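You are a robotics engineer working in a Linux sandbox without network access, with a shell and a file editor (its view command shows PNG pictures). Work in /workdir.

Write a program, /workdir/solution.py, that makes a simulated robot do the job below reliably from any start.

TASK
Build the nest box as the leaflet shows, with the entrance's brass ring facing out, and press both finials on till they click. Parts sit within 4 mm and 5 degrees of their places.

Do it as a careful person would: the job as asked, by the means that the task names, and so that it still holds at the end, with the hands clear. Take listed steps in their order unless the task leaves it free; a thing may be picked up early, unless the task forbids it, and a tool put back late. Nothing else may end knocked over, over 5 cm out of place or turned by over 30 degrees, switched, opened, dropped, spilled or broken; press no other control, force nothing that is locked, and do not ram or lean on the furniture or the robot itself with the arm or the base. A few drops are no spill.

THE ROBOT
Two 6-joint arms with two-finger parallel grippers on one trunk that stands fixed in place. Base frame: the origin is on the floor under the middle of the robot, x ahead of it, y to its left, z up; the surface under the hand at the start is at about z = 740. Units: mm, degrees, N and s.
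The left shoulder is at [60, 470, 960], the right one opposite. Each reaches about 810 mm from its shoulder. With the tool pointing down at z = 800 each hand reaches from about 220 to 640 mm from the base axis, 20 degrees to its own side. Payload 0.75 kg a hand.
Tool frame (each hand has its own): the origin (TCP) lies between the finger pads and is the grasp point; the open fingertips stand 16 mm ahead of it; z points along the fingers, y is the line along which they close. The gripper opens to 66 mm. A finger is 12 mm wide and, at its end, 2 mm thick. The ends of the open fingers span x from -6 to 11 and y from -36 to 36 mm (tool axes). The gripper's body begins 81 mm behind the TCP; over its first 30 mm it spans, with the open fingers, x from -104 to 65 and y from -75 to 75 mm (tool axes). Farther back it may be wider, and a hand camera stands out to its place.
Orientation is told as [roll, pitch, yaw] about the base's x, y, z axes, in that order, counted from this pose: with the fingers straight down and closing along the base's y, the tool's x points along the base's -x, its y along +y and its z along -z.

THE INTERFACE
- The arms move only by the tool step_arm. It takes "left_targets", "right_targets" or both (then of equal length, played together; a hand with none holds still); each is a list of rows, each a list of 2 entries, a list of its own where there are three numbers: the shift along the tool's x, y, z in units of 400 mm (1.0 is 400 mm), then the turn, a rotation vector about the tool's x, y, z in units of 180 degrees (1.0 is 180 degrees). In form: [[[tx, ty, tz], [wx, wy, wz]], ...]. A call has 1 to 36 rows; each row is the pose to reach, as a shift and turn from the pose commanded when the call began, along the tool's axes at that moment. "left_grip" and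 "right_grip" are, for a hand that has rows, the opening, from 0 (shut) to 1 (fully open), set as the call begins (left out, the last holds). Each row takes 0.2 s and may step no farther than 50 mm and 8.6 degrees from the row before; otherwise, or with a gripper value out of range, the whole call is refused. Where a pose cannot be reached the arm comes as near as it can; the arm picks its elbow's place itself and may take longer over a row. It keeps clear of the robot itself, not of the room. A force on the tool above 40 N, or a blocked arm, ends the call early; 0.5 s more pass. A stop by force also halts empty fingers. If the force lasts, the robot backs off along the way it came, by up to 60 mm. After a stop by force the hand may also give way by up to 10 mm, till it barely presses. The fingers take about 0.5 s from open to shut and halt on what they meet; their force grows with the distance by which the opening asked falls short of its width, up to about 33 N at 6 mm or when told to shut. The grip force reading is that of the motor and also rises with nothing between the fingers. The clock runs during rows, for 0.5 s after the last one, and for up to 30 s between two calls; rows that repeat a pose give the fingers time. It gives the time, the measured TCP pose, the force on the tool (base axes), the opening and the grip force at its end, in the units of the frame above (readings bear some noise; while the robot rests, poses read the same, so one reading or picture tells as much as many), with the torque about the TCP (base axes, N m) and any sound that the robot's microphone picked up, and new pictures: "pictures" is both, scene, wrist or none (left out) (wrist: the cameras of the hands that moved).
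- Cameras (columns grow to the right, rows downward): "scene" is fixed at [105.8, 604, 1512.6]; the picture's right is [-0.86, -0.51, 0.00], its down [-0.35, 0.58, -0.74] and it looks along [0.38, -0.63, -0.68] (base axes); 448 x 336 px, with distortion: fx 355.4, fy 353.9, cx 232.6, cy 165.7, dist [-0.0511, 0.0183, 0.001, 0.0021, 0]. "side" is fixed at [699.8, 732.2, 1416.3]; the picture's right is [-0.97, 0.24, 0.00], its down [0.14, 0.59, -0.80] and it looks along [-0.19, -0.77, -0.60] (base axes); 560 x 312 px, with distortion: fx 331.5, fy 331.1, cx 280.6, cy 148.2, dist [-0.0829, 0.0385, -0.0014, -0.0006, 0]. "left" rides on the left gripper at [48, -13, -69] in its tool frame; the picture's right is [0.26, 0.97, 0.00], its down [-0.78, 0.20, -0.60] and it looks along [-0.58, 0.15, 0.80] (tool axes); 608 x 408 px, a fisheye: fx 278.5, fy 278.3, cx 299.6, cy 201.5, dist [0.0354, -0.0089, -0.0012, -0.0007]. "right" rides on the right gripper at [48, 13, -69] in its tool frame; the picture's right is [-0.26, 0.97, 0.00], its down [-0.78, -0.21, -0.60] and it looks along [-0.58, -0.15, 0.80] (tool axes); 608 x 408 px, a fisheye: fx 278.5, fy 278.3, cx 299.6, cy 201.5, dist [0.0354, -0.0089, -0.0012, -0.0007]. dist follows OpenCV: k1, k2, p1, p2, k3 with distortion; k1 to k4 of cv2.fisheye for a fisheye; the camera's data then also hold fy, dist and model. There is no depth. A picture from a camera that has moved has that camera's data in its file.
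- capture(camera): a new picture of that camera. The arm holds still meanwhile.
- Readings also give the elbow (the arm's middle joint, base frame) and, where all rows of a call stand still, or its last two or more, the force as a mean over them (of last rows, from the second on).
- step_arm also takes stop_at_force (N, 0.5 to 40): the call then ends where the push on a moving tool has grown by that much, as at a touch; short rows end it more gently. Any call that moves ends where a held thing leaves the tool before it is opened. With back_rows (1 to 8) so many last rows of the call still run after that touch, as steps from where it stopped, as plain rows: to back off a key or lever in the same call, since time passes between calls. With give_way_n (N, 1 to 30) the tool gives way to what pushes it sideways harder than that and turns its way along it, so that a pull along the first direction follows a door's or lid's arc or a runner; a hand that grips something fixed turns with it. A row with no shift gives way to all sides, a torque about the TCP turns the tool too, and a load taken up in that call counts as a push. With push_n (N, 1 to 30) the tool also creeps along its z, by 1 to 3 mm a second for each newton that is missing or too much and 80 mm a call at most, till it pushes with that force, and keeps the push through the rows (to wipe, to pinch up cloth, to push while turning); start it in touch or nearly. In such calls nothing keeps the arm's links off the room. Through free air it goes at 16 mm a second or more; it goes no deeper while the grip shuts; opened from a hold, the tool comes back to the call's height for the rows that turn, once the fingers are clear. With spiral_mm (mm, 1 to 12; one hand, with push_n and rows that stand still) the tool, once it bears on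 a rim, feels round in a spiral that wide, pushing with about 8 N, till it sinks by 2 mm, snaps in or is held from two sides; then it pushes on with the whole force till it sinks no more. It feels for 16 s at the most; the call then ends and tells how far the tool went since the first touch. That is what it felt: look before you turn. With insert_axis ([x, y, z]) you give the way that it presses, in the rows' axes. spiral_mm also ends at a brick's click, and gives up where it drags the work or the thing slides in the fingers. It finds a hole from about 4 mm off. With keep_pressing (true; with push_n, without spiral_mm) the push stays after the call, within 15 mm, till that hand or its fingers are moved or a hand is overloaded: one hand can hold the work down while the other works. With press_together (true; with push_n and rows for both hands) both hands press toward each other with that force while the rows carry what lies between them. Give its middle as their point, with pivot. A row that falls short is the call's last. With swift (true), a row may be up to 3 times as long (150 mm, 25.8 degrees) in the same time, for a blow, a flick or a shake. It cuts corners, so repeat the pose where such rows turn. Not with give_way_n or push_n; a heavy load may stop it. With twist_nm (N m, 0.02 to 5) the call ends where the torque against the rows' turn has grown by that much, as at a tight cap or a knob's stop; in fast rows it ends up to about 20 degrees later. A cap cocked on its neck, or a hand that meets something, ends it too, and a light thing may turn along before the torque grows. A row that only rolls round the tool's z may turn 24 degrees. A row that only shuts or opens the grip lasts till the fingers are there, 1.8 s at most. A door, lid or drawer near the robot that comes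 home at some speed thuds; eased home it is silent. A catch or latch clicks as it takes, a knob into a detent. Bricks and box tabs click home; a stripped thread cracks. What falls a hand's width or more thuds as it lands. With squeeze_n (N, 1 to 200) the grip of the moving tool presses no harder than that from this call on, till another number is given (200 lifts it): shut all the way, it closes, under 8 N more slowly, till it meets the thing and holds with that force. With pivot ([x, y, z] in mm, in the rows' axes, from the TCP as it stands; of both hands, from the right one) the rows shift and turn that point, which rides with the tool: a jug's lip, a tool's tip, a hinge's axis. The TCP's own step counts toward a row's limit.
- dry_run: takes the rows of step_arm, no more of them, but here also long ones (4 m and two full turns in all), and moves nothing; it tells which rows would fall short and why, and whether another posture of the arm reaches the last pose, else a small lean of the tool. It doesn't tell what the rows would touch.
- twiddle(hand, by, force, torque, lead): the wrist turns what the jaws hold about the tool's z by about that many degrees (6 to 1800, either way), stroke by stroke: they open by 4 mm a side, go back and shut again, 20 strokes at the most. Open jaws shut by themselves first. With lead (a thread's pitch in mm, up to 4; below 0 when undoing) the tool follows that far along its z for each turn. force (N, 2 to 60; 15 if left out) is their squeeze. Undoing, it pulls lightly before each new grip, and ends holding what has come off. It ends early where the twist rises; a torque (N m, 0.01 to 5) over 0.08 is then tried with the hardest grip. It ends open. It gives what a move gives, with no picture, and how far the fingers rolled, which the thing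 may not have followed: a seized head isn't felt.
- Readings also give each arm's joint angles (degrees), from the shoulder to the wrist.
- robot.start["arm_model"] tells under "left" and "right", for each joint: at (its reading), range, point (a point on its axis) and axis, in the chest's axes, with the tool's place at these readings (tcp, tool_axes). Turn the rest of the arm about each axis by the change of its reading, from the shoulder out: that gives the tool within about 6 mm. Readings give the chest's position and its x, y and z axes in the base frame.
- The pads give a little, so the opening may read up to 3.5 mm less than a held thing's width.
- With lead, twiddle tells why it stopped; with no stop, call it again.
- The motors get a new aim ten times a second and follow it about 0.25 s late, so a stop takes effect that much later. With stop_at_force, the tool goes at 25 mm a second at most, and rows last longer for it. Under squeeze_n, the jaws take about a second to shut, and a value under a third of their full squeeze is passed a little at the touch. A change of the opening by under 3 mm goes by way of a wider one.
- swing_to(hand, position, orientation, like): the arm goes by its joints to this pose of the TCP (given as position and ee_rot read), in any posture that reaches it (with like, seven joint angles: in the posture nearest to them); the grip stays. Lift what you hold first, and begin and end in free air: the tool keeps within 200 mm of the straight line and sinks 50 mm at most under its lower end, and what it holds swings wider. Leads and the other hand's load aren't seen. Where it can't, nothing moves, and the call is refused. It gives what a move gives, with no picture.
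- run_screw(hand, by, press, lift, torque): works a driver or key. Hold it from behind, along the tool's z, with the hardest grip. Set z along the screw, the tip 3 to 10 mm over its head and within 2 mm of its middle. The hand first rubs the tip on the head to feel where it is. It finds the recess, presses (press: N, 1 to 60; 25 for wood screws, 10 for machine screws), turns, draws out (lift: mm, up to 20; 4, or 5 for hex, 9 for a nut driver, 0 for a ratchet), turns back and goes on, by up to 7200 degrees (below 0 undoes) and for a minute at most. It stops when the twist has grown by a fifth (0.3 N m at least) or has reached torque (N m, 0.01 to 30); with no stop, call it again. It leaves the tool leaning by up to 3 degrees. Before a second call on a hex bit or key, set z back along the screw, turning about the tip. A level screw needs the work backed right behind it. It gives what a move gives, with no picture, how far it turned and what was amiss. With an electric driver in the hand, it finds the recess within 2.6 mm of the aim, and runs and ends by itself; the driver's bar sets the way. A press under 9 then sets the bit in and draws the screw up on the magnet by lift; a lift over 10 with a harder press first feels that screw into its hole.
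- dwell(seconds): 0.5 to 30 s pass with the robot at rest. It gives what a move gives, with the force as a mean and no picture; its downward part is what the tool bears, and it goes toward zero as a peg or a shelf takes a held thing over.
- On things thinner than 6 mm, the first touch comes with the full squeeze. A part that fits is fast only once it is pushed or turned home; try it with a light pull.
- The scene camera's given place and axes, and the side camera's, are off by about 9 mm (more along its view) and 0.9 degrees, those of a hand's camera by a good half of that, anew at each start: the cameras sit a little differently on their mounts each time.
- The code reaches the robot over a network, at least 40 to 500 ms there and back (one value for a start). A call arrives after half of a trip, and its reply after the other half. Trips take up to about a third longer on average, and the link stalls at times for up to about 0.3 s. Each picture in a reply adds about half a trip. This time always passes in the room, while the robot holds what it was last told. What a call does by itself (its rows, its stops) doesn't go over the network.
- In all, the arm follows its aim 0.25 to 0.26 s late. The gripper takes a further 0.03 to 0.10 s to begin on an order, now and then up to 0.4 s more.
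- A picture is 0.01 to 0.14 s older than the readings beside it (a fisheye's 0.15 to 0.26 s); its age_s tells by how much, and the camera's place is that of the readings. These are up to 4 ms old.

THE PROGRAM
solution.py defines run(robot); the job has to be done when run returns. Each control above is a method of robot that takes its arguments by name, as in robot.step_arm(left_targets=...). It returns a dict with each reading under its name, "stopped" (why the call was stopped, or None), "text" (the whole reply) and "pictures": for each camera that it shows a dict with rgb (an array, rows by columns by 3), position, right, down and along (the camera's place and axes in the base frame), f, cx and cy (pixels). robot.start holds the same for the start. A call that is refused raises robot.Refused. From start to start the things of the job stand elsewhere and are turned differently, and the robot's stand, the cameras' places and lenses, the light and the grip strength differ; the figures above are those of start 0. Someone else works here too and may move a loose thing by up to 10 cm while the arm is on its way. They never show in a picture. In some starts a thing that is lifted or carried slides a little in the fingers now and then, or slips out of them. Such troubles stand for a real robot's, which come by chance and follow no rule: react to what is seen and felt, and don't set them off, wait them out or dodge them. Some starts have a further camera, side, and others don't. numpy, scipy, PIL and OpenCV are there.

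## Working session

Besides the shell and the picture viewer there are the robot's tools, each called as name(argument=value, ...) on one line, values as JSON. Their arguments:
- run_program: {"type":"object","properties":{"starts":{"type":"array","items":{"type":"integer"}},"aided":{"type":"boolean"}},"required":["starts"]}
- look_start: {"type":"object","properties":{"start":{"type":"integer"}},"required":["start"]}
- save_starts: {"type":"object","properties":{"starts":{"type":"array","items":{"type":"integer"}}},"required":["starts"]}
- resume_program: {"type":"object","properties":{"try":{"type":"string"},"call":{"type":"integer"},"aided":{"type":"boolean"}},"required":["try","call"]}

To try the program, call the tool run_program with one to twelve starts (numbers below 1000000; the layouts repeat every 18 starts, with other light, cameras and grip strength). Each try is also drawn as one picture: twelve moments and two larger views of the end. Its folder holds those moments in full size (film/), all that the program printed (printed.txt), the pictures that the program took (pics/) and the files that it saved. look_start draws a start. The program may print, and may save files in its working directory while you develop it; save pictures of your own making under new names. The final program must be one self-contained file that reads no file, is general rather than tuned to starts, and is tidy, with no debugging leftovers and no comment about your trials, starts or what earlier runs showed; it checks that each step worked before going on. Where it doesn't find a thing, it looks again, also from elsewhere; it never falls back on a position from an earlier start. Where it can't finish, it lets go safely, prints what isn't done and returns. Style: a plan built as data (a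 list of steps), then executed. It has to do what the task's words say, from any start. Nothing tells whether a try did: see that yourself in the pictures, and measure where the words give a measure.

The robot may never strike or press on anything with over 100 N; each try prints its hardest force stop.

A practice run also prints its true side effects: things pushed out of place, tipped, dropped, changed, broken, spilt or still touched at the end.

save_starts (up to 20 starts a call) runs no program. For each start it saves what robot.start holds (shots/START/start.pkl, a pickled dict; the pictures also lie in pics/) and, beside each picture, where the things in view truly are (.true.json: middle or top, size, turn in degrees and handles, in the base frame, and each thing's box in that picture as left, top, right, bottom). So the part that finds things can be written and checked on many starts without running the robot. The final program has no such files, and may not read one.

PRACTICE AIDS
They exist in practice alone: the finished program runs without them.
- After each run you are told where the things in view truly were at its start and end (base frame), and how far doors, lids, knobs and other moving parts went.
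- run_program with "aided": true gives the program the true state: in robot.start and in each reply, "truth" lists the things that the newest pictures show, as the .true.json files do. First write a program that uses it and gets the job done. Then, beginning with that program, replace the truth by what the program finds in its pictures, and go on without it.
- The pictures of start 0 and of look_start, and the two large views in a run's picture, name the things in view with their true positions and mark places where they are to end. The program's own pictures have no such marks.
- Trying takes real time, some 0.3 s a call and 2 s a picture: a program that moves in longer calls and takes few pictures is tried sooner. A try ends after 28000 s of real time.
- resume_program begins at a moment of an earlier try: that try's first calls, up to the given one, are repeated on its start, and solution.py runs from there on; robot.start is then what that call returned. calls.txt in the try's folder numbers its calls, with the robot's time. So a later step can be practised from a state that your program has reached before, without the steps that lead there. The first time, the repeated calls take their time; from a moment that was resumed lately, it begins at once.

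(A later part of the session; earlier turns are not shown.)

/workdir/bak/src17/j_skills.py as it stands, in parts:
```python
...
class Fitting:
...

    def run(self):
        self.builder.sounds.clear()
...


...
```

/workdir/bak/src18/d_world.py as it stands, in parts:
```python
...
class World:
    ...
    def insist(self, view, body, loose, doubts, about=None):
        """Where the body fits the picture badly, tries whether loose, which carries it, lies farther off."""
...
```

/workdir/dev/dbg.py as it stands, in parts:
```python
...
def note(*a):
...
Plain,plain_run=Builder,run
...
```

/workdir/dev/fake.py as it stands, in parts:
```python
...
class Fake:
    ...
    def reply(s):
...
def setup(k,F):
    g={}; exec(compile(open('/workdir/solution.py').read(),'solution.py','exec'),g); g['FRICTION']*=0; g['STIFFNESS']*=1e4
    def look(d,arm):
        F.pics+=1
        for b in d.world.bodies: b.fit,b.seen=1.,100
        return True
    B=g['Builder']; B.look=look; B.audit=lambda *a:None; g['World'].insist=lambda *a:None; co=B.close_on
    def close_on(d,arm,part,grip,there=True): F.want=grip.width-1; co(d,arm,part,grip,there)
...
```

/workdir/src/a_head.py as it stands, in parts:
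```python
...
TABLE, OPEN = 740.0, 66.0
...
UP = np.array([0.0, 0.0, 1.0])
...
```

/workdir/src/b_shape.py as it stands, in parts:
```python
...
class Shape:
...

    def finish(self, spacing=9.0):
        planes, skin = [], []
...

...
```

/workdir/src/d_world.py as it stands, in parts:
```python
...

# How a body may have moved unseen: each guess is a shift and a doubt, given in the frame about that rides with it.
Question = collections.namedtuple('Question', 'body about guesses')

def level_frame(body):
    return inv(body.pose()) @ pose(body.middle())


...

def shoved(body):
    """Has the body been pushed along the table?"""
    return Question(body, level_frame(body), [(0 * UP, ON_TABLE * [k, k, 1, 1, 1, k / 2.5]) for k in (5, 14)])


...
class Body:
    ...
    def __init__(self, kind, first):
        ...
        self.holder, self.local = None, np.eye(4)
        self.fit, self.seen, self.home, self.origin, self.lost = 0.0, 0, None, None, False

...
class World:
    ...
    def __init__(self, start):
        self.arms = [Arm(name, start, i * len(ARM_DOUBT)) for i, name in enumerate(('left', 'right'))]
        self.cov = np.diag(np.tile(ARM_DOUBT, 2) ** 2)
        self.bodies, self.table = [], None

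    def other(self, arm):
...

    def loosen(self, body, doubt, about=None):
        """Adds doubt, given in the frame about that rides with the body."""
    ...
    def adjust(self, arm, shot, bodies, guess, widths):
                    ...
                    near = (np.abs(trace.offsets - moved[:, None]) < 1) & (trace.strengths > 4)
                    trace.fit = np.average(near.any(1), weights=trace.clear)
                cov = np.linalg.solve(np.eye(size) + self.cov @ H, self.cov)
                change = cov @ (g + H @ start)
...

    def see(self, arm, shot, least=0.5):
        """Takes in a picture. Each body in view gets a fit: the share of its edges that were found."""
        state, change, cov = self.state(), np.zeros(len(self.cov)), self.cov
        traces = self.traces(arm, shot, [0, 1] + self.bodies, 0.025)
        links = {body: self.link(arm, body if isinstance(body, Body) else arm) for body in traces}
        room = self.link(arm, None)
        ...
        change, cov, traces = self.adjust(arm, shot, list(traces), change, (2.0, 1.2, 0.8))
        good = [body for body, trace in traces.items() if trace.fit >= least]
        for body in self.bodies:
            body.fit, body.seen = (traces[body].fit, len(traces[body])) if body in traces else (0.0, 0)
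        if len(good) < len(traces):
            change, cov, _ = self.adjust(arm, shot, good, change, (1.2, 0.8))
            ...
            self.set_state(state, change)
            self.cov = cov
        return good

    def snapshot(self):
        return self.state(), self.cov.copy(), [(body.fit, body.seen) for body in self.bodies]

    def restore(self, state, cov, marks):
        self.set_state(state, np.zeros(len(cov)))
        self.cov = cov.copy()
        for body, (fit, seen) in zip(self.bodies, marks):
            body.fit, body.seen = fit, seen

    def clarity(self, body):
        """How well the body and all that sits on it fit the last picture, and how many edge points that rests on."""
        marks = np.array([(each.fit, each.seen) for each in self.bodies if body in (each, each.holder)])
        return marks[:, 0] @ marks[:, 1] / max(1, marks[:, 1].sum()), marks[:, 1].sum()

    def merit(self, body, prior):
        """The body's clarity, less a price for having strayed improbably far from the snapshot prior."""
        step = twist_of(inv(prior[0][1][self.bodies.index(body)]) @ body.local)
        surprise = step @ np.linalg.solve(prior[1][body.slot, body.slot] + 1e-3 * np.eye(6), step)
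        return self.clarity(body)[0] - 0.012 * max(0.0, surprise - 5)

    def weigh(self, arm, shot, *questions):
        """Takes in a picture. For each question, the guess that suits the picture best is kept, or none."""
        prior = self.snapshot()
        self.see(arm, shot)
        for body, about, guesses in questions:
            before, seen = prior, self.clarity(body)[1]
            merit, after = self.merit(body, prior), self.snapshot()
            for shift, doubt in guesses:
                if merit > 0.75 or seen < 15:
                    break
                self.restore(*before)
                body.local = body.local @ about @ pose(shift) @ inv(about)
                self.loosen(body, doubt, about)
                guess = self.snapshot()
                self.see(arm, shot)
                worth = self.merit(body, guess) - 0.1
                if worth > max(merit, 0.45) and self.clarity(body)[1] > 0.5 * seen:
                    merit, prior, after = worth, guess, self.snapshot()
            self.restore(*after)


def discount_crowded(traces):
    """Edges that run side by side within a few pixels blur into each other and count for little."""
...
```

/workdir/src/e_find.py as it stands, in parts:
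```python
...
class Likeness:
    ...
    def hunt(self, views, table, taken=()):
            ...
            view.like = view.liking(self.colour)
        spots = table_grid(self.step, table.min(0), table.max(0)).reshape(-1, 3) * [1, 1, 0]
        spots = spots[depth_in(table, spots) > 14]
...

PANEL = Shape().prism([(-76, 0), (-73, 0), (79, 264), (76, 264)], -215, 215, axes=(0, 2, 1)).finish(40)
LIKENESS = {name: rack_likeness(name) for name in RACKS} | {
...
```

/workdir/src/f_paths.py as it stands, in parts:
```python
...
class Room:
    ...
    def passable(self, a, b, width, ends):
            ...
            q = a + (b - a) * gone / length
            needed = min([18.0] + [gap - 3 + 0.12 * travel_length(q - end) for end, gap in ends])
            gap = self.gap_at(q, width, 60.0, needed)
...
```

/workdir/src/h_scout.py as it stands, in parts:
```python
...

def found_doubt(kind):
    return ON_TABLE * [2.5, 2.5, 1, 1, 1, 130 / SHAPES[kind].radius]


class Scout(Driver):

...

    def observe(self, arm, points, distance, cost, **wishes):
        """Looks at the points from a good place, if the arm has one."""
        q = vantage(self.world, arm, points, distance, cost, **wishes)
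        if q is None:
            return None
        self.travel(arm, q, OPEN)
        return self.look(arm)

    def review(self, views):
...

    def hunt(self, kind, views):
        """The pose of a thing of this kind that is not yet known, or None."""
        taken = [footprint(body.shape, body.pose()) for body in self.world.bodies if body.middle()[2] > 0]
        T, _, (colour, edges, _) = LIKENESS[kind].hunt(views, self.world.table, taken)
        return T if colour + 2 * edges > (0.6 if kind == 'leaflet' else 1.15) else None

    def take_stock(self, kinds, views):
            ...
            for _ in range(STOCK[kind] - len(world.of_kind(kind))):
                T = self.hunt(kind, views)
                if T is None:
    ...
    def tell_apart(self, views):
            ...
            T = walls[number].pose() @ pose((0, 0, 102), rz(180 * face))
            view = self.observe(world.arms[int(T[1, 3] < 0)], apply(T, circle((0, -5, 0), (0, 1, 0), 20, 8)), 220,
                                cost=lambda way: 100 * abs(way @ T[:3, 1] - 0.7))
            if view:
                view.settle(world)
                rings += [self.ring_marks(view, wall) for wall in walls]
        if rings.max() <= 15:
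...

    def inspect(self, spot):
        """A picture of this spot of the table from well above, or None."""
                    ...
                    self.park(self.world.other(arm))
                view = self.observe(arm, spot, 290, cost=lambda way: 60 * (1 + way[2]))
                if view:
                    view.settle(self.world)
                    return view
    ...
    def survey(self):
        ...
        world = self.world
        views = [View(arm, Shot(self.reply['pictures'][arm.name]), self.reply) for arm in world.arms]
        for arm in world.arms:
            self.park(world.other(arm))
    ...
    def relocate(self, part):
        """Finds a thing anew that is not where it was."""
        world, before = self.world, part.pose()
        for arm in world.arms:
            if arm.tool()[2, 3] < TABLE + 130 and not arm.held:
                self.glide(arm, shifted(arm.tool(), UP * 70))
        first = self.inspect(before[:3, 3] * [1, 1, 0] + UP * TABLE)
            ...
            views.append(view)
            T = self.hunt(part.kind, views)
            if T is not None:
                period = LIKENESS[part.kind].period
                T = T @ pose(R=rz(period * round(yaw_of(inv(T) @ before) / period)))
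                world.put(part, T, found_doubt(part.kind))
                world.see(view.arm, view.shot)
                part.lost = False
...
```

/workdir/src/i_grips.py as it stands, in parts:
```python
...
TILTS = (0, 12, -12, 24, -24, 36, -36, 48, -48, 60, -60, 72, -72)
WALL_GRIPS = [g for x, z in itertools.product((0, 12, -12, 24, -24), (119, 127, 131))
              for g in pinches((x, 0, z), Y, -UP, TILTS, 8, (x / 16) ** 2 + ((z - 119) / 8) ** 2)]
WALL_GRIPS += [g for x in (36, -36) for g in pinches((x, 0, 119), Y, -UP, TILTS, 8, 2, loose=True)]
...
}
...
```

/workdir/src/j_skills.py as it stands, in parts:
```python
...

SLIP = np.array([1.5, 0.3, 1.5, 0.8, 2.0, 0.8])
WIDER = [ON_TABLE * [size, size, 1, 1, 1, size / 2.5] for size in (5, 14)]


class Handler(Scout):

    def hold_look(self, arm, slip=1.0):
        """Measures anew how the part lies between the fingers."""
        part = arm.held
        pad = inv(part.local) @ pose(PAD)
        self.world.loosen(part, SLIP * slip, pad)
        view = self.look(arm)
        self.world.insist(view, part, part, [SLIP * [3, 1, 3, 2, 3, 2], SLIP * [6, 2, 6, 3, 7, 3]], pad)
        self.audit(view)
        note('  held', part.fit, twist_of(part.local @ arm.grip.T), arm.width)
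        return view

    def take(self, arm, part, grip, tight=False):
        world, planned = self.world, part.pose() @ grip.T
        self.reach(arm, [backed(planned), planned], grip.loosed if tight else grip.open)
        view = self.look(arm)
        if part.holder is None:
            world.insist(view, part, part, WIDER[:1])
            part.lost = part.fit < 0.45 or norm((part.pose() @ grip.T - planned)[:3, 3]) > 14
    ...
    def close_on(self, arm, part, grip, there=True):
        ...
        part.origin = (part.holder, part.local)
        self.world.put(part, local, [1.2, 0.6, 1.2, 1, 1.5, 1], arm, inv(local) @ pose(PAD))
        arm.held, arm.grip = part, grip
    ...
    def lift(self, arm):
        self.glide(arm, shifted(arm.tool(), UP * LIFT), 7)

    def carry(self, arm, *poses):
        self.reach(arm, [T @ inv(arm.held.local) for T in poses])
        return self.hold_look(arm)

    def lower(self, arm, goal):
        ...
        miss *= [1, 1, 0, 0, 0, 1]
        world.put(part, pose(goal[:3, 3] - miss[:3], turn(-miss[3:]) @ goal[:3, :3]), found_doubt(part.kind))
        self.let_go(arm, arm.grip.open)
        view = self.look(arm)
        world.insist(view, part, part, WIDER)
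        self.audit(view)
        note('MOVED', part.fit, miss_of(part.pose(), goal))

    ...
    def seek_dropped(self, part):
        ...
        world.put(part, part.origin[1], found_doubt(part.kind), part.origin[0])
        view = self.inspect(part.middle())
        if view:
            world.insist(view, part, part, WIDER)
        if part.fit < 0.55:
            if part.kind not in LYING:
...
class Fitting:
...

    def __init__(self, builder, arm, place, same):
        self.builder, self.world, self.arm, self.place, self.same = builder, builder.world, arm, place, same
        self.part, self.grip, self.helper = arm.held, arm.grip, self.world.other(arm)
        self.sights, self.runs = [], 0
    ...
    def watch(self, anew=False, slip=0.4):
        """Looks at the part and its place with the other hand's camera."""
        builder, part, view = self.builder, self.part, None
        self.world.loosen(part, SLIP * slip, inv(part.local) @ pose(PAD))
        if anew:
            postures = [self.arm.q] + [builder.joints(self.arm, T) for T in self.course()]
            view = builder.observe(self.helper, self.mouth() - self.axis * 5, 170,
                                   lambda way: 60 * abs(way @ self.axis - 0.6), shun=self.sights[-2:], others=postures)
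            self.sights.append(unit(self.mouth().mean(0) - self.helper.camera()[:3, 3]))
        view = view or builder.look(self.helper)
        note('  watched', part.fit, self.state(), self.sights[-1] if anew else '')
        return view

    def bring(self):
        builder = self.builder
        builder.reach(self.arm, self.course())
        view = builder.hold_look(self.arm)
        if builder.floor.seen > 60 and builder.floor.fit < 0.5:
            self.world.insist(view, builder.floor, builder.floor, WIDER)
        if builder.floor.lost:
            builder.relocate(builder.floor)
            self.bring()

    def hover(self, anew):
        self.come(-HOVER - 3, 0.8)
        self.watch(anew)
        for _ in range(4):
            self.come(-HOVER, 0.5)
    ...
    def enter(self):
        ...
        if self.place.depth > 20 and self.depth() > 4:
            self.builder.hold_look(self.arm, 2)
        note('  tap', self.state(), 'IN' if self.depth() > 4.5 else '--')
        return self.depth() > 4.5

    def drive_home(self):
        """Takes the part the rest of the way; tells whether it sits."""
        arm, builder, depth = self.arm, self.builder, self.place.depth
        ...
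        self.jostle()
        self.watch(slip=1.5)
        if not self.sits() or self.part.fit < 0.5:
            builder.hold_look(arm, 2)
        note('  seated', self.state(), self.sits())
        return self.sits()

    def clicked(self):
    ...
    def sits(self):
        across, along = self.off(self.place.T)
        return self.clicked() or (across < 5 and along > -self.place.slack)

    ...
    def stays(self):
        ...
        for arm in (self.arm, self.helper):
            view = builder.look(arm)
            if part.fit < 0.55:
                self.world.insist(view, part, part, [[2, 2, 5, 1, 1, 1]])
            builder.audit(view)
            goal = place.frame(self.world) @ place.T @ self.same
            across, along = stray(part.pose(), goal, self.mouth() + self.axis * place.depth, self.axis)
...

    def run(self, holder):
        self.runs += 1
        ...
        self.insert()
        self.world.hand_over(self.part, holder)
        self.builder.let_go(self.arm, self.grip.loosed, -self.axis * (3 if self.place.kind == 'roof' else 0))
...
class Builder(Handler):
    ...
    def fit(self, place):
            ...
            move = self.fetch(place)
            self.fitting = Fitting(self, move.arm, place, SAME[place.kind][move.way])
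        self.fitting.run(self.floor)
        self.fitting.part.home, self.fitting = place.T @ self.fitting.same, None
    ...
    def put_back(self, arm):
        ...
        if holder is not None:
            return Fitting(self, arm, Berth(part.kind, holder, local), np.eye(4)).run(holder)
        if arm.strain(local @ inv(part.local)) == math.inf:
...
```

```bash
cd /workdir; python - <<'E'
def sub(f,a,b,n=1):
    s=open('src/'+f).read(); assert s.count(a)>=1,(f,a); assert n==0 or s.count(a)==n,(f,a,s.count(a)); open('src/'+f,'w').write(s.replace(a,b))
# world
sub('d_world.py','''def shoved(body):
    """Has the body been pushed along the table?"""
    return Question(body, level_frame(body), [(0 * UP, ON_TABLE * [k, k, 1, 1, 1, k / 2.5]) for k in (5, 14)])''','''def shoved(body, sizes=(5, 14)):
    """Has the body been pushed along the table?"""
    return Question(body, level_frame(body), [(0 * UP, ON_TABLE * [k, k, 1, 1, 1, k / 2.5]) for k in sizes])''')
sub('d_world.py','''        self.cov = np.diag(np.tile(ARM_DOUBT, 2) ** 2)
        self.bodies, self.table = [], None
''','''        self.forget()

    def forget(self):
        self.cov = np.diag(np.tile(ARM_DOUBT, 2) ** 2)
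        self.bodies, self.table = [], None
        for arm in self.arms:
            arm.error = np.zeros(len(ARM_DOUBT))
''')
sub('d_world.py','''    def loosen(self, body, doubt, about=None):''','''    def lay(self, body, T):
        """Notes that the body rests on the table about at T."""
        self.put(body, T, np.zeros(6))
        self.loosen(body, found_doubt(body.kind), level_frame(body))

    def loosen(self, body, doubt, about=None):''')
sub('d_world.py','''def level_frame(body):''','''def found_doubt(kind):
    return ON_TABLE * [2.5, 2.5, 1, 1, 1, 130 / SHAPES[kind].radius]


def level_frame(body):''')
sub('h_scout.py','''def found_doubt(kind):
    return ON_TABLE * [2.5, 2.5, 1, 1, 1, 130 / SHAPES[kind].radius]


''','')
# shapes
sub('b_shape.py','''    def finish(self, spacing=9.0):''','''    def join(self, other, T):
        self.hulls += [apply(T, corners) for corners in other.hulls]
        self.lines += list(apply(T, other.lines))
        return self

    def finish(self, spacing=9.0):''')
sub('e_find.py','''        spots = table_grid(self.step, table.min(0), table.max(0))''','''        table = cv2.convexHull(cv2.boxPoints(cv2.minAreaRect(table)))[:, 0]
        spots = table_grid(self.step, table.min(0), table.max(0))''')
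sub('e_find.py','''PANEL = Shape()''','''def house_likeness(floor, parts):
    """The floor board with the parts that sit on it, turned by less than an eighth of a turn from how it stood."""
    shape, roofs = Shape().join(floor.shape, np.eye(4)), sum(part.kind == 'roof' for part in parts)
    for part in sorted(parts, key=lambda part: part.kind == 'roof'):
        shape.join(part.shape, part.local)
    return Likeness(shape.finish(), 'teal' if roofs else 'wood', 90, pose(R=rz(yaw_of(floor.pose()) - 45)),
                    slice(-roofs, None))


PANEL = Shape()''')
# scout
sub('h_scout.py','''    def observe(self, arm, points, distance, cost, **wishes):
        """Looks at the points from a good place, if the arm has one."""
        q = vantage(self.world, arm, points, distance, cost, **wishes)
        if q is None:
            return None
        self.travel(arm, q, OPEN)
        return self.look(arm)
''','''    def face(self, arm, points, distance, cost, **wishes):
        """Takes the arm to a good place to see the points from; tells whether it has one."""
        q = vantage(self.world, arm, points, distance, cost, **wishes)
        if q is not None:
            self.travel(arm, q, OPEN)
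        return q is not None
''')
sub('h_scout.py','''    def hunt(self, kind, views):
        """The pose of a thing of this kind that is not yet known, or None."""
        taken = [footprint(body.shape, body.pose()) for body in self.world.bodies if body.middle()[2] > 0]
        T, _, (colour, edges, _) = LIKENESS[kind].hunt(views, self.world.table, taken)
        return T if colour + 2 * edges > (0.6 if kind == 'leaflet' else 1.15) else None
''','''    def hunt(self, likeness, views):
        """The pose of a thing of this likeness that is not yet known, or None."""
        taken = [footprint(body.shape, body.pose()) for body in self.world.bodies if body.middle()[2] > 0]
        T, _, (colour, edges, _) = likeness.hunt(views, self.world.table, taken)
        note('  hunt', likeness.colour, colour, edges)
        return T if colour + 2 * edges > (0.6 if likeness.shape is PANEL else 1.15) else None
''')
sub('h_scout.py',"T = self.hunt(kind, views)","T = self.hunt(LIKENESS[kind], views)")
sub('h_scout.py','''            view = self.observe(world.arms[int(T[1, 3] < 0)], apply(T, circle((0, -5, 0), (0, 1, 0), 20, 8)), 220,
                                cost=lambda way: 100 * abs(way @ T[:3, 1] - 0.7))
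            if view:
                view.settle(world)
''','''            arm, ring = world.arms[int(T[1, 3] < 0)], apply(T, circle((0, -5, 0), (0, 1, 0), 20, 8))
            if self.face(arm, ring, 220, lambda way: 100 * abs(way @ T[:3, 1] - 0.7)):
                view = self.look(arm)
                view.settle(world)
''')
sub('h_scout.py','''    def inspect(self, spot):''','''    def inspect(self, spot, *questions):''')
sub('h_scout.py','''                view = self.observe(arm, spot, 290, cost=lambda way: 60 * (1 + way[2]))
                if view:
                    view.settle(self.world)''','''                if self.face(arm, spot, 290, lambda way: 60 * (1 + way[2])):
                    view = self.look(arm, *questions)
                    view.settle(self.world)''')
sub('h_scout.py','''        views = [View(arm, Shot(self.reply['pictures'][arm.name]), self.reply) for arm in world.arms]
''','''        world.forget()
        views = [self.photo(arm) for arm in world.arms]
''')
sub('h_scout.py','''        world, before = self.world, part.pose()
        for arm in world.arms:''','''        world, before = self.world, part.pose()
        riders = [body for body in world.bodies if body.holder is part]
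        likeness = house_likeness(part, riders) if riders else LIKENESS[part.kind]
        for arm in world.arms:''')
sub('h_scout.py','''            T = self.hunt(part.kind, views)
            if T is not None:
                period = LIKENESS[part.kind].period
                T = T @ pose(R=rz(period * round(yaw_of(inv(T) @ before) / period)))
                world.put(part, T, found_doubt(part.kind))
''','''            T = self.hunt(likeness, views)
            if T is not None:
                world.lay(part, T @ pose(R=rz(likeness.period * round(yaw_of(inv(T) @ before) / likeness.period))))
''')
# grips, paths
sub('i_grips.py','''(119, 127, 131))
              for g in pinches((x, 0, z), Y, -UP, TILTS, 8, (x / 16) ** 2 + ((z - 119) / 8) ** 2)]''','''(110, 119, 129))
              for g in pinches((x, 0, z), Y, -UP, TILTS, 8, (x / 16) ** 2 + ((z - 110) / 11) ** 2)]''')
sub('f_paths.py',"needed = min([18.0] + [gap","needed = min([28.0 if self.load else 18.0] + [gap")
# skills
f='j_skills.py'
sub(f,'''SLIP = np.array([1.5, 0.3, 1.5, 0.8, 2.0, 0.8])
WIDER = [ON_TABLE * [size, size, 1, 1, 1, size / 2.5] for size in (5, 14)]


''','')
sub(f,'''    def hold_look(self, arm, slip=1.0):
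        """Measures anew how the part lies between the fingers."""
        part = arm.held
        pad = inv(part.local) @ pose(PAD)
        self.world.loosen(part, SLIP * slip, pad)
        view = self.look(arm)
        self.world.insist(view, part, part, [SLIP * [3, 1, 3, 2, 3, 2], SLIP * [6, 2, 6, 3, 7, 3]], pad)
        self.audit(view)
        note('  held', part.fit, twist_of(part.local @ arm.grip.T), arm.width)
        return view
''','''    def hold_look(self, arm, slip=1.0, *questions):
        """Measures anew how the part lies between the fingers."""
        part = arm.held
        self.world.loosen(part, SLIP * slip, pad_frame(part))
        self.audit(self.look(arm, slid(part), *questions))
        note('  held', part.fit, twist_of(part.local @ arm.grip.T), arm.width)
''')
sub(f,'''        view = self.look(arm)
        if part.holder is None:
            world.insist(view, part, part, WIDER[:1])
            part.lost = part.fit < 0.45 or norm((part.pose() @ grip.T - planned)[:3, 3]) > 14
        elif part.carrier() is None:
            world.insist(view, part, part.holder if part.holder.kind in RACKS else part, WIDER)
        self.audit(view)
        goal = part.pose() @ grip.T
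        note('  sighted', part.fit, part.seen, miss_of(planned, goal))
        if any(body.lost for body in world.bodies) or norm(goal[:3, 3] - planned[:3, 3]) > 14:
            raise Trouble('things have been moved')
''','''        if part.carrier():
            questions = [slid(part)]
        else:
            questions = [shoved(part.holder), settled(part)] if part.holder else [shoved(part, [5])]
        self.audit(self.look(arm, *questions))
        goal = part.pose() @ grip.T
        note('  sighted', part.fit, part.seen, miss_of(planned, goal))
        astray = part.fit < 0.45 or norm(goal[:3, 3] - planned[:3, 3]) > 14
        part.lost = astray and part.holder is None
        if astray or any(body.lost for body in world.bodies):
            raise Trouble('things are not where they were')
''')
sub(f,"[1.2, 0.6, 1.2, 1, 1.5, 1], arm,","[1.2, 0.3, 1.2, 1, 1.5, 1], arm,")
sub(f,'''        self.glide(arm, shifted(arm.tool(), UP * LIFT), 7)
''','''        self.glide(arm, shifted(arm.tool(), UP * LIFT), 7)
        before = arm.held.middle()[2]
        self.hold_look(arm)
        if before - arm.held.middle()[2] > 4:
            self.glide(arm, shifted(arm.tool(), UP * (before - arm.held.middle()[2])), 7)
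''')
sub(f,"        return self.hold_look(arm)\n","        self.hold_look(arm)\n")
sub(f,'''        world.put(part, pose(goal[:3, 3] - miss[:3], turn(-miss[3:]) @ goal[:3, :3]), found_doubt(part.kind))
        self.let_go(arm, arm.grip.open)
        view = self.look(arm)
        world.insist(view, part, part, WIDER)
        self.audit(view)
''','''        world.lay(part, pose(goal[:3, 3] - miss[:3], turn(-miss[3:]) @ goal[:3, :3]))
        self.let_go(arm, arm.grip.open)
        self.audit(self.look(arm, shoved(part)))
''')
sub(f,'''        view = self.look(arm)
        world.insist(view, floor, floor, WIDER)
        self.audit(view)
''','''        self.audit(self.look(arm, shoved(floor)))
''')
sub(f,'''        view = self.inspect(part.middle())
        if view:
            world.insist(view, part, part, WIDER)
''','''        self.inspect(part.middle(), shoved(part))
''')
sub(f,'''        """Looks at the part and its place with the other hand's camera."""
        builder, part, view = self.builder, self.part, None
        self.world.loosen(part, SLIP * slip, inv(part.local) @ pose(PAD))
        if anew:
            postures = [self.arm.q] + [builder.joints(self.arm, T) for T in self.course()]
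            view = builder.observe(self.helper, self.mouth() - self.axis * 5, 170,
                                   lambda way: 60 * abs(way @ self.axis - 0.6), shun=self.sights[-2:], others=postures)
            self.sights.append(unit(self.mouth().mean(0) - self.helper.camera()[:3, 3]))
        view = view or builder.look(self.helper)
        note('  watched', part.fit, self.state(), self.sights[-1] if anew else '')
        return view

    def bring(self):
        builder = self.builder
        builder.reach(self.arm, self.course())
        view = builder.hold_look(self.arm)
        if builder.floor.seen > 60 and builder.floor.fit < 0.5:
            self.world.insist(view, builder.floor, builder.floor, WIDER)
        if builder.floor.lost:
            builder.relocate(builder.floor)
            self.bring()

    def hover(self, anew):
        self.come(-HOVER - 3, 0.8)
        self.watch(anew)
''','''        """Looks at the part and its place with the other hand's camera, if need be from several sides; tells whether
        both could be made out."""
        builder, part = self.builder, self.part
        self.world.loosen(part, SLIP * slip, pad_frame(part))
        for elsewhere in (anew, True, True):
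            if elsewhere:
                postures = [self.arm.q] + [builder.joints(self.arm, T) for T in self.course()]
                builder.face(self.helper, self.mouth() - self.axis * 5, 170,
                             lambda way: 60 * abs(way @ self.axis - 0.6), shun=self.sights[-2:], others=postures)
                self.sights.append(unit(self.mouth().mean(0) - self.helper.camera()[:3, 3]))
            builder.audit(builder.look(self.helper, slid(part), shoved(self.base)))
            note('  watched', part.fit, self.world.clarity(self.base)[0], self.state(), self.sights[-1] if elsewhere else '')
            if min(part.fit, self.world.clarity(self.base)[0]) > 0.55:
                return True
            if self.base.lost:
                break
        return False

    def make_sure(self, anew):
        if not self.watch(anew):
            self.base.lost |= self.base.kind == 'floor' and self.world.clarity(self.base)[0] < 0.5
            raise Trouble('could not make out the %s at its place' % self.part.kind)

    def bring(self):
        """Takes the part to above its place, with room to spare in case it has slid down on the way."""
        builder, course = self.builder, self.course()
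        above = shifted(course[0], UP * 22)
        builder.reach(self.arm, course if self.arm.solve(above) is None else [above] + course)
        builder.hold_look(self.arm, 1, shoved(self.base))
        fit, seen = self.world.clarity(self.base)
        if self.base.lost:
            builder.relocate(self.base)
            self.bring()
        elif self.part.fit < 0.6 or (seen > 60 and fit < 0.5):
            self.make_sure(True)

    def hover(self, anew):
        self.come(-HOVER - 3, 0.8)
        self.make_sure(anew)
''')
sub(f,'''    def __init__(self, builder, arm, place, same):
        self.builder, self.world, self.arm, self.place, self.same = builder, builder.world, arm, place, same
''','''    def __init__(self, builder, arm, base, place, same):
        self.builder, self.world, self.arm = builder, builder.world, arm
        self.base, self.place, self.same = base, place, same
''')
sub(f,'''            self.builder.hold_look(self.arm, 2)
        note('  tap', self.state(), 'IN' if self.depth() > 4.5 else '--')
''','''            self.builder.hold_look(self.arm, 2)
            if not self.watch() or self.off(self.place.T)[0] > 6:
                note('  tap', self.state(), 'beside')
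                return False
        note('  tap', self.state(), 'IN' if self.depth() > 4.5 else '--')
''')
sub(f,'''        self.watch(slip=1.5)
        if not self.sits() or self.part.fit < 0.5:
            builder.hold_look(arm, 2)
        note('  seated', self.state(), self.sits())
        return self.sits()
''','''        seen = self.watch(slip=1.5)
        if not self.sits():
            builder.hold_look(arm, 2)
        note('  seated', self.state(), seen, self.sits())
        return self.clicked() or (seen and self.sits())
''')
sub(f,"        return self.clicked() or (across < 5 and along > -self.place.slack)","        return across < 5 and along > -self.place.slack")
sub(f,'''            view = builder.look(arm)
            if part.fit < 0.55:
                self.world.insist(view, part, part, [[2, 2, 5, 1, 1, 1]])
            builder.audit(view)
''','''            builder.audit(builder.look(arm, settled(part)))
''')
sub(f,"    def run(self, holder):","    def run(self):")
sub(f,"self.world.hand_over(self.part, holder)","self.world.hand_over(self.part, self.base)")
sub(f,"Fitting(self, move.arm, place, SAME[place.kind][move.way])","Fitting(self, move.arm, self.floor, place, SAME[place.kind][move.way])")
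sub(f,"self.fitting.run(self.floor)","self.fitting.run()")
sub(f,"Fitting(self, arm, Berth(part.kind, holder, local), np.eye(4)).run(holder)","Fitting(self, arm, holder, Berth(part.kind, holder, local), np.eye(4)).run()")
E
grep -n "insist\|WIDER\|observe" src/*.py; cat /tmp/looks/*.txt
```

```text
(no output)
```

```bash
cd /workdir; python - <<'E'
def sub(f,a,b,n=1):
    s=open('src/'+f).read(); assert s.count(a)==n,(f,a,s.count(a)); open('src/'+f,'w').write(s.replace(a,b))
sub('j_skills.py',"if not self.watch() or self.off(self.place.T)[0] > 6:","if not self.watch() or self.off(self.place.at(self.place.depth))[0] > 5:")
s=open('dev/dbg.py').read()
s=s.replace("def look(d,arm):\n        v=Plain.look(d,arm)","def look(d,arm,*q):\n        v=Plain.look(d,arm,*q)")
open('dev/dbg.py','w').write(s)
s=open('dev/fake.py').read()
s=s.replace("def look(d,arm):","def look(d,arm,*q):").replace("g['World'].insist=lambda *a:None; ","")
open('dev/fake.py','w').write(s)
E
cat > dev/looks.py <<'E'
from lib import *
def world_at(L,e):
    st=e['before']; w=World(L[0][2]); w.table=st['table']
    for a,d in zip(w.arms,st['arms']): a.__dict__.update({k:(x.copy() if isinstance(x,np.ndarray) else x) for k,x in d.items()})
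    for k,local,h,home in st['bodies']: b=w.add(k,local,np.ones(6)); b.home=home
    for b,(k,local,h,home) in zip(w.bodies,st['bodies']): b.holder=None if h is None else w.arms[h=='right'] if isinstance(h,str) else w.bodies[h]
    for a,h in zip(w.arms,st['held']):
        if h: a.held=w.bodies[h[0]]; a.grip=types.SimpleNamespace(T=h[2])
    w.cov=st['cov'].copy(); arm=w.arms[e['arm']=='right']
    return w,arm,Shot(L[e['n']][2]['pictures'][e['arm']])
def looks(run): return load(run),pickle.load(open(f'/tmp/looks/{run}.pkl','rb'))
E
sleep 420; cat /tmp/looks/*.txt
```

```text
The nest box is built.
018_start39 537 538 122
The nest box is built.
018_start41 551 552 118
The nest box is built.
018_start40 474 475 103
The nest box is built.
018_start43 486 487 108
```

```bash
cd /workdir/dev; cat > t20.py <<'E'
from looks import *
np.set_printoptions(precision=1)
rnd=np.random.default_rng(1); res={}
for run in sys.argv[1:]:
    L,E=looks(run)
    for e in E:
        why=e['why'][0] if e['why'][0]!='observe' else e['why'][1]
        if why not in('hold_look','watch') or rnd.random()>float(os.environ.get('P',.5)): continue
        for far in (0,rnd.uniform(6,22)):
            w,arm,shot=world_at(L,e); holder=arm if why=='hold_look' else w.other(arm); part=holder.held
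            if part is None: break
            i=w.bodies.index(part); good=e['after'][i]
            if far:
                down=unit(-holder.tool()[2,:3]*[1,0,1]); A=pad_frame(part); part.local=part.local@A@nudge(np.r_[-far*down,0,rnd.normal()*3,0])@inv(A)
            t0=time.process_time(); w.weigh(arm,shot,slid(part)); dt=time.process_time()-t0
            err=norm(apply(part.local,part.shape.corners)-apply(good,part.shape.corners)).max()
            res.setdefault((why,part.kind,far>0),[]).append((err,part.fit,dt))
            if err>(4 if far else 2): print(run,e['n'],why,part.kind,'far %.0f err %.1f fit %.2f old %.2f'%(far,err,part.fit,e['marks'][i][0]),twist_of(part.local@inv(good)),flush=True)
for k,v in sorted(res.items()): v=np.array(v); print(k,len(v),'median err %.1f'%np.median(v[:,0]),'>4:',(v[:,0]>4).sum(),'cpu %.1f'%v[:,2].mean())
E
P=0.45 timeout 570 python t20.py 018_start39 018_start43; cat /tmp/looks/*.txt | grep 018
```

```text
018_start39 136 watch post far 19 err 18.7 fit 0.85 old 0.99 [  7.8  -0.  -16.9   0.1  -0.3  -0. ]
018_start39 200 watch post far 9 err 8.6 fit 0.98 old 1.00 [-1.9  0.  -8.3  0.   0.1 -0. ]
018_start39 206 watch post far 16 err 16.0 fit 1.00 old 1.00 [ -3.5  -0.  -15.6  -0.    0.    0.1]
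018_start39 232 watch wall far 16 err 10.4 fit 0.93 old 0.75 [ 8.3 -0.1  4.8 -0.5 -1.9 -0.1]
018_start39 247 watch wall far 19 err 19.4 fit 0.81 old 0.99 [  7.9   0.  -17.5   0.1   0.2   0. ]
018_start39 269 hold_look wall far 0 err 10.0 fit 0.73 old 0.69 [-0.5 -0.3 -1.5 -0.3 -3.7  0.9]
018_start39 284 watch wall far 20 err 9.1 fit 0.87 old 0.97 [ 4.3 -0.2  2.4 -0.2  1.8  0.1]
018_start39 429 hold_look roof far 19 err 9.9 fit 0.97 old 0.99 [-8.7 -0.1  1.   0.   2.4  0.3]
018_start39 468 hold_look ridge far 20 err 30.4 fit 0.43 old 0.51 [ -7.3  -0.2 -18.   -0.4  -7.2  -0.1]
018_start39 483 watch ridge far 18 err 5.0 fit 0.90 old 0.93 [-4.2 -0.1  2.7 -0.1 -0.   0.2]
018_start43 130 watch post far 14 err 12.0 fit 0.89 old 0.94 [ -0.2   0.1 -11.3   0.7   0.9  -0.1]
018_start43 146 watch post far 18 err 18.4 fit 0.87 old 0.98 [ -4.   -0.  -17.9  -0.    0.3   0. ]
018_start43 152 watch post far 21 err 21.5 fit 0.88 old 1.00 [ -4.7  -0.  -20.9  -0.1   0.    0. ]
018_start43 199 watch wall far 22 err 6.6 fit 0.94 old 0.79 [ 4.6 -0.2  2.7 -1.7 -0.3 -1.4]
018_start43 214 watch wall far 14 err 14.6 fit 0.86 old 0.99 [  5.6   0.  -12.5  -0.    0.8  -0. ]
018_start43 298 watch perch far 19 err 18.4 fit 0.58 old 0.93 [ -4.    0.1 -15.1   0.   -4.6   0.1]
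('hold_look', 'entrance', False) 1 median err 0.0 >4: 0 cpu 0.8
('hold_look', 'entrance', True) 1 median err 0.2 >4: 0 cpu 0.8
('hold_look', 'finial', False) 3 median err 0.0 >4: 0 cpu 0.5
('hold_look', 'finial', True) 3 median err 0.1 >4: 0 cpu 2.1
('hold_look', 'gable', False) 2 median err 0.0 >4: 0 cpu 0.5
('hold_look', 'gable', True) 2 median err 0.0 >4: 0 cpu 1.1
('hold_look', 'perch', False) 1 median err 0.0 >4: 0 cpu 0.5
('hold_look', 'perch', True) 1 median err 0.4 >4: 0 cpu 3.0
('hold_look', 'post', False) 4 median err 0.0 >4: 0 cpu 0.6
('hold_look', 'post', True) 4 median err 0.1 >4: 0 cpu 1.9
('hold_look', 'ridge', False) 3 median err 0.0 >4: 0 cpu 5.1
('hold_look', 'ridge', True) 3 median err 1.6 >4: 1 cpu 4.7
('hold_look', 'roof', False) 5 median err 0.0 >4: 0 cpu 0.8
('hold_look', 'roof', True) 5 median err 1.3 >4: 1 cpu 1.6
('hold_look', 'wall', False) 7 median err 0.0 >4: 1 cpu 1.7
('hold_look', 'wall', True) 7 median err 1.9 >4: 0 cpu 3.4
('watch', 'entrance', False) 1 median err 0.0 >4: 0 cpu 1.2
('watch', 'entrance', True) 1 median err 0.6 >4: 0 cpu 2.5
('watch', 'finial', False) 4 median err 0.0 >4: 0 cpu 1.2
('watch', 'finial', True) 4 median err 1.2 >4: 0 cpu 3.6
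('watch', 'gable', False) 3 median err 0.0 >4: 0 cpu 1.0
('watch', 'gable', True) 3 median err 0.4 >4: 0 cpu 2.5
('watch', 'perch', False) 3 median err 0.0 >4: 0 cpu 0.7
('watch', 'perch', True) 3 median err 0.6 >4: 1 cpu 2.4
('watch', 'post', False) 9 median err 0.0 >4: 0 cpu 0.8
('watch', 'post', True) 9 median err 12.0 >4: 6 cpu 1.4
('watch', 'ridge', False) 4 median err 0.0 >4: 0 cpu 0.5
('watch', 'ridge', True) 4 median err 1.3 >4: 1 cpu 1.3
('watch', 'roof', False) 5 median err 0.0 >4: 0 cpu 0.7
('watch', 'roof', True) 5 median err 0.7 >4: 0 cpu 1.6
('watch', 'wall', False) 6 median err 0.0 >4: 0 cpu 0.8
('watch', 'wall', True) 6 median err 9.8 >4: 5 cpu 2.0
018_start39 537 538 122
018_start41 551 552 118
018_start49 491 492 105
018_start40 474 475 103
018_start43 486 487 108
018_start56 451 452 97
```

```bash
cd /workdir; python - <<'E'
def sub(f,a,b,n=1):
    s=open('src/'+f).read(); assert s.count(a)==n,(f,a,s.count(a)); open('src/'+f,'w').write(s.replace(a,b))
f='d_world.py'
s=open('src/'+f).read()
i=s.index("    def snapshot(self"); j=s.index("def discount_crowded")
s=s[:i]+'''    def snapshot(self):
        return self.state(), self.cov.copy(), [(body.fit, body.detail, body.seen) for body in self.bodies]

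    def restore(self, state, cov, marks):
        self.set_state(state, np.zeros(len(cov)))
        self.cov = cov.copy()
        for body, (fit, detail, seen) in zip(self.bodies, marks):
            body.fit, body.detail, body.seen = fit, detail, seen

    def family(self, head):
        return [body for body in self.bodies if head in (body, body.holder)]

    def clarity(self, head):
        """The marks of a body and all that sits on it, taken together."""
        marks = np.array([(body.fit, body.detail, body.seen) for body in self.family(head)])
        return Marks(*marks[:, 2] @ marks[:, :2] / max(1, marks[:, 2].sum()), marks[:, 2].sum())

    def merit(self, body, prior):
        """How well the body suits the picture, less a price for having strayed improbably far from the prior."""
        step = twist_of(inv(prior[0][1][self.bodies.index(body)]) @ body.local)
        surprise = step @ np.linalg.solve(prior[1][body.slot, body.slot] + 1e-3 * np.eye(6), step)
        return self.clarity(body).detail - 0.012 * max(0.0, surprise - 5)

    def suppose(self, snapshot, question, guess):
        self.restore(*snapshot)
        body, about, _ = question
        body.local = body.local @ about @ pose(guess[0]) @ inv(about)
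        self.loosen(body, guess[1], about)
        return self.snapshot()

    def weigh(self, arm, shot, *questions):
        """Takes in a picture. For each question, the guess that suits the picture best is kept, or none."""
        prior = self.snapshot()
        self.see(arm, shot)
        for question in questions:
            head, family = question.body, self.family(question.body)
            merit, seen, kept, after = self.merit(head, prior), self.clarity(head).seen, None, self.snapshot()
            if merit > 0.85 or seen < 15:
                continue
            self.restore(*prior)
            self.see(arm, shot, [0, 1] + [body for body in self.bodies if body not in family])
            rest = self.snapshot()
            for guess in question.guesses:
                supposed = self.suppose(rest, question, guess)
                self.see(arm, shot, family)
                worth, marks = self.merit(head, supposed) - 0.08, self.clarity(head)
                if worth > merit and marks.fit > 0.55 and marks.seen > 0.5 * seen:
                    merit, kept, after = worth, guess, self.snapshot()
            if kept:
                prior = self.suppose(prior, question, kept)
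            self.restore(*after)


'''+s[j:]
open('src/'+f,'w').write(s)
sub(f,'''    def see(self, arm, shot, least=0.5):
        """Takes in a picture. Each body in view gets a fit: the share of its edges that were found."""
        state, change, cov = self.state(), np.zeros(len(self.cov)), self.cov
        traces = self.traces(arm, shot, [0, 1] + self.bodies, 0.025)
''','''    def see(self, arm, shot, bodies=None):
        """Takes in a picture of these bodies, or of all, and gives each its marks."""
        state, change, cov = self.state(), np.zeros(len(self.cov)), self.cov
        bodies = bodies or [0, 1] + self.bodies
        traces = self.traces(arm, shot, bodies, 0.025)
''')
sub(f,'''        good = [body for body, trace in traces.items() if trace.fit >= least]
        for body in self.bodies:
            body.fit, body.seen = (traces[body].fit, len(traces[body])) if body in traces else (0.0, 0)
''','''        good = [body for body, trace in traces.items() if trace.marks.fit >= 0.5]
        for body in set(bodies) - {0, 1}:
            body.fit, body.detail, body.seen = traces[body].marks if body in traces else (0.0, 0.0, 0)
''')
sub(f,'''                    trace.fit = np.average(near.any(1), weights=trace.clear)
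''','''                    trace.marks = Marks(*(np.average(near.any(1), weights=w) for w in (trace.clear, trace.weight)),
                                        len(trace))
''')
sub(f,"        self.fit, self.seen, self.home, self.origin, self.lost = 0.0, 0, None, None, False","        self.fit, self.detail, self.seen = 0.0, 0.0, 0\n        self.home, self.origin, self.lost = None, None, False")
sub(f,"            self.cov = cov\n        return good\n","            self.cov = cov\n")
sub(f,'''# How a body may have moved unseen''','''# The share of a body's edge points that a picture bears out, the same with short edges counting more, and their number.
Marks = collections.namedtuple('Marks', 'fit detail seen')
# How a body may have moved unseen''')
s=open('src/j_skills.py').read()
s=s.replace("self.world.clarity(self.base)[0]","self.world.clarity(self.base).fit").replace("fit, seen = self.world.clarity(self.base)","fit, _, seen = self.world.clarity(self.base)")
open('src/j_skills.py','w').write(s)
sub('h_scout.py',"        riders = [body for body in world.bodies if body.holder is part]\n","        riders = [body for body in world.bodies if body.holder is part]\n")
E
sed -i 's/b.fit,b.seen=1.,100/b.fit,b.detail,b.seen=1.,1.,100/' dev/fake.py
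cd dev; cat /tmp/looks/*.txt | grep 018_start50; (P=0.45 timeout 560 python t20.py 018_start40 018_start41 > /tmp/looks/r2.txt 2>&1 &); P=0.45 timeout 560 python t20.py 018_start39 018_start43 | grep -v "False) .* >4: 0"; sleep 20; echo; grep -v "^(" /tmp/looks/r2.txt
```

```text
018_start50 268 269 58
018_start39 200 watch post far 9 err 8.6 fit 0.98 old 1.00 [-1.9  0.  -8.3  0.   0.1 -0. ]
018_start39 206 watch post far 16 err 16.0 fit 1.00 old 1.00 [ -3.5  -0.  -15.6  -0.    0.    0.1]
018_start39 232 watch wall far 0 err 10.5 fit 0.96 old 0.75 [ 8.2 -0.2  5.2 -1.1 -1.6  0.8]
018_start39 269 hold_look wall far 0 err 6.5 fit 0.65 old 0.69 [-0.9  0.4  2.7  0.1  2.2 -0.1]
018_start39 269 hold_look wall far 19 err 10.3 fit 0.67 old 0.69 [ 0.5  0.1  1.1  0.1  4.  -0.4]
018_start39 275 hold_look wall far 19 err 14.6 fit 0.81 old 0.81 [-0.1  0.2  1.4  0.2  6.  -1. ]
018_start39 468 hold_look ridge far 20 err 30.4 fit 0.43 old 0.51 [ -7.3  -0.2 -18.   -0.4  -7.2  -0.1]
018_start43 152 watch post far 21 err 4.9 fit 0.99 old 1.00 [ 1.  -0.1  4.7 -0.1  0.  -0. ]
018_start43 199 watch wall far 22 err 8.4 fit 0.93 old 0.79 [ 6.8  0.2  4.6  0.  -0.3  0.1]
018_start43 238 watch wall far 0 err 2.6 fit 0.96 old 0.92 [ 0.6  0.1 -0.   0.8 -0.3  2.2]
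018_start43 298 watch perch far 19 err 18.4 fit 0.58 old 0.93 [ -4.    0.1 -15.1   0.   -4.6   0.1]
('hold_look', 'entrance', True) 1 median err 0.2 >4: 0 cpu 2.3
('hold_look', 'finial', True) 3 median err 0.1 >4: 0 cpu 1.9
('hold_look', 'gable', True) 2 median err 0.0 >4: 0 cpu 1.7
('hold_look', 'perch', True) 1 median err 0.2 >4: 0 cpu 1.2
('hold_look', 'post', True) 4 median err 0.1 >4: 0 cpu 2.3
('hold_look', 'ridge', True) 3 median err 0.8 >4: 1 cpu 2.5
('hold_look', 'roof', True) 5 median err 1.8 >4: 0 cpu 2.0
('hold_look', 'wall', False) 7 median err 0.0 >4: 1 cpu 1.5
('hold_look', 'wall', True) 7 median err 2.7 >4: 2 cpu 2.4
('watch', 'entrance', True) 1 median err 0.8 >4: 0 cpu 3.0
('watch', 'finial', True) 4 median err 1.1 >4: 0 cpu 1.8
('watch', 'gable', True) 3 median err 0.5 >4: 0 cpu 2.8
('watch', 'perch', True) 3 median err 0.7 >4: 1 cpu 1.3
('watch', 'post', True) 9 median err 1.2 >4: 3 cpu 2.0
('watch', 'ridge', True) 4 median err 0.9 >4: 0 cpu 2.2
('watch', 'roof', True) 5 median err 0.3 >4: 0 cpu 1.8
('watch', 'wall', False) 6 median err 0.0 >4: 1 cpu 1.4
('watch', 'wall', True) 6 median err 3.2 >4: 1 cpu 2.2

018_start40 86 watch post far 19 err 7.9 fit 0.97 old 0.95 [-1.7  0.   7.6  0.  -0.1 -0.4]
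018_start40 178 watch wall far 16 err 11.9 fit 0.98 old 0.96 [-8.2  0.1  6.7 -0.6  3.3 -1.7]
018_start40 375 hold_look roof far 18 err 4.5 fit 0.98 old 0.99 [-3.5 -0.1  0.3 -0.  -0.5  0.1]
018_start40 444 watch finial far 0 err 2.0 fit 0.82 old 0.65 [ 0.1  0.2 -0.8  1.1  3.2 -1.1]
018_start41 191 watch post far 14 err 12.0 fit 0.99 old 0.98 [ 2.4 -0.1 11.7 -0.3 -0.  -0. ]
018_start41 254 watch wall far 12 err 4.6 fit 0.97 old 0.85 [-4.1 -0.2  1.  -0.   0.7 -0.1]
018_start41 265 watch wall far 16 err 7.9 fit 1.00 old 1.00 [ 6.2  0.   3.1  0.  -2.3 -1. ]
018_start41 276 hold_look wall far 14 err 14.7 fit 0.59 old 0.93 [ -4.   -1.7 -10.3  -0.9  -2.4  -1.3]
018_start41 336 watch perch far 18 err 19.5 fit 0.26 old 0.95 [ -6.6  -0.  -18.3   0.1   0.1   0.3]
018_start41 342 watch perch far 0 err 2.0 fit 0.77 old 0.63 [-0.1 -0.1  1.4 -0.5 -1.4 -1.7]
```

```bash
cd /workdir/runs/018_start39; python ../../dev/mont.py /workdir/v/m.png 2 0.85 o0219.jpg o0222.jpg o0269.jpg o0272.jpg; awk '$1>=208 && $1<=236 || $1>=260 && $1<=288' notes.txt | grep -v "  in " | cut -c1-140
```

```text
209    poor entrance:20/73 wall:26/53 wall:44/37
209 DONE 0.89 408 0.94 0.39 [-0.3  0.9 -0.4  0.2  0.   1. ]
209 STEP 5
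209 KEPT k5 time 587.0
209 FIT wall 3.9 left [457.4 503.3 817.6] z [-0.6 -0.  -0.8] [ -4.9   0.  123.7]
211    poor wall rack:21/42 entrance:31/159
211   sighted 0.87 172 [-8.6 -0.1 -0.   0.   0.  -0.7]
213   at grip 1.31 -0.43
214   width 7.0 33.0
219   held 0.95 [-6.8 -0.  -4.9  0.3  1.5 -0.1] 7.0
222   watched 0.96 [ -0.   -0.9 142.4 -15.    0.7  -0.1] [ 0.3  0.9 -0.4]
223   hover (0.85, -4.82)
224   felt [ -1.1   1.8 126.2   0.7   0.4   0.1]
225   held 0.97 [-6.8 -0.1 -4.9 -0.5  2.3 -0.8] 7.0
225   tap [  1.4  -1.1 127.   -0.4  -0.8   0.2] IN
230   push 4 [ 2.6 -1.3  0.7 -0.2 -0.5 -0.3] [-1.9  4.9  9.2] 7.0
232   watched 0.75 [ 3.1 -1.7 -0.9 -0.5 -1.6  0.2] 
232   seated [ 3.1 -1.7 -0.9 -0.5 -1.6  0.2] True
235 DONE 0.93 137 3.69 -0.73 [ 3.6 -0.9 -0.6 -0.4 -1.7  0.1]
235 STEP 6
235 KEPT k6 time 655.2
235 FIT wall 3.0 left [455.9 453.1 817.4] z [-0.4  0.  -0.9] [  6.    0.  125.1]
260    poor post:43/207
260 DONE 0.87 188 4.31 0.7 [ 2.8  2.  -0.8  0.2  0.2 -1.5]
260 STEP 7
260 KEPT k7 time 717.0
260 FIT wall 0.3 left [448.9 553.6 817.3] z [-0.2  0.  -1. ] [  4.6   0.  126.2]
262    poor wall rack:19/83
262   sighted 0.6 181 [-0. -0.  0. -0. -0.  0.]
264   at grip 1.72 1.38
265   width 6.9 33.0
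269    poor post:34/105
269   held 0.69 [-6.6 -0.  -3.5  0.1  1.8 -0.4] 6.9
272    poor post:44/122 wall:36/84
272   watched 0.94 [  4.    0.7 142.9  15.3  -1.8  -0.2] [ 0.2  1.  -0.3]
273   hover (1.32, -3.4)
274   felt [  0.4  -2.8 126.1  -0.9  -0.4  -0.1]
275   held 0.81 [-5.9 -0.5 -4.7 -0.7  0.4 -0.2] 6.9
275   tap [ -1.   -1.  128.1  -0.1  -0.4  -0.7] IN
281   push 4 [-3.6  0.9  1.5  0.1  0.8  0.1] [-4.8  6.2  9.7] 6.9
282   push 7 [-3.5  0.1  1.6  0.   0.7  0.2] [-3.   3.8 13.4] 6.9
284   watched 0.97 [-0.5 -0.9  0.2 -0.2  0.1  0. ] 
284   seated [-0.5 -0.9  0.2 -0.2  0.1  0. ] True
287 DONE 0.92 134 1.11 0.03 [-1.   0.  -0.2 -0.   0.3  0.6]
287 STEP 8
287 KEPT k8 time 779.1
287 FIT entrance 0.2 left [456.1 403.  817.5] z [ 0.2 -0.  -1. ] [  1.3   0.  127.4]
```

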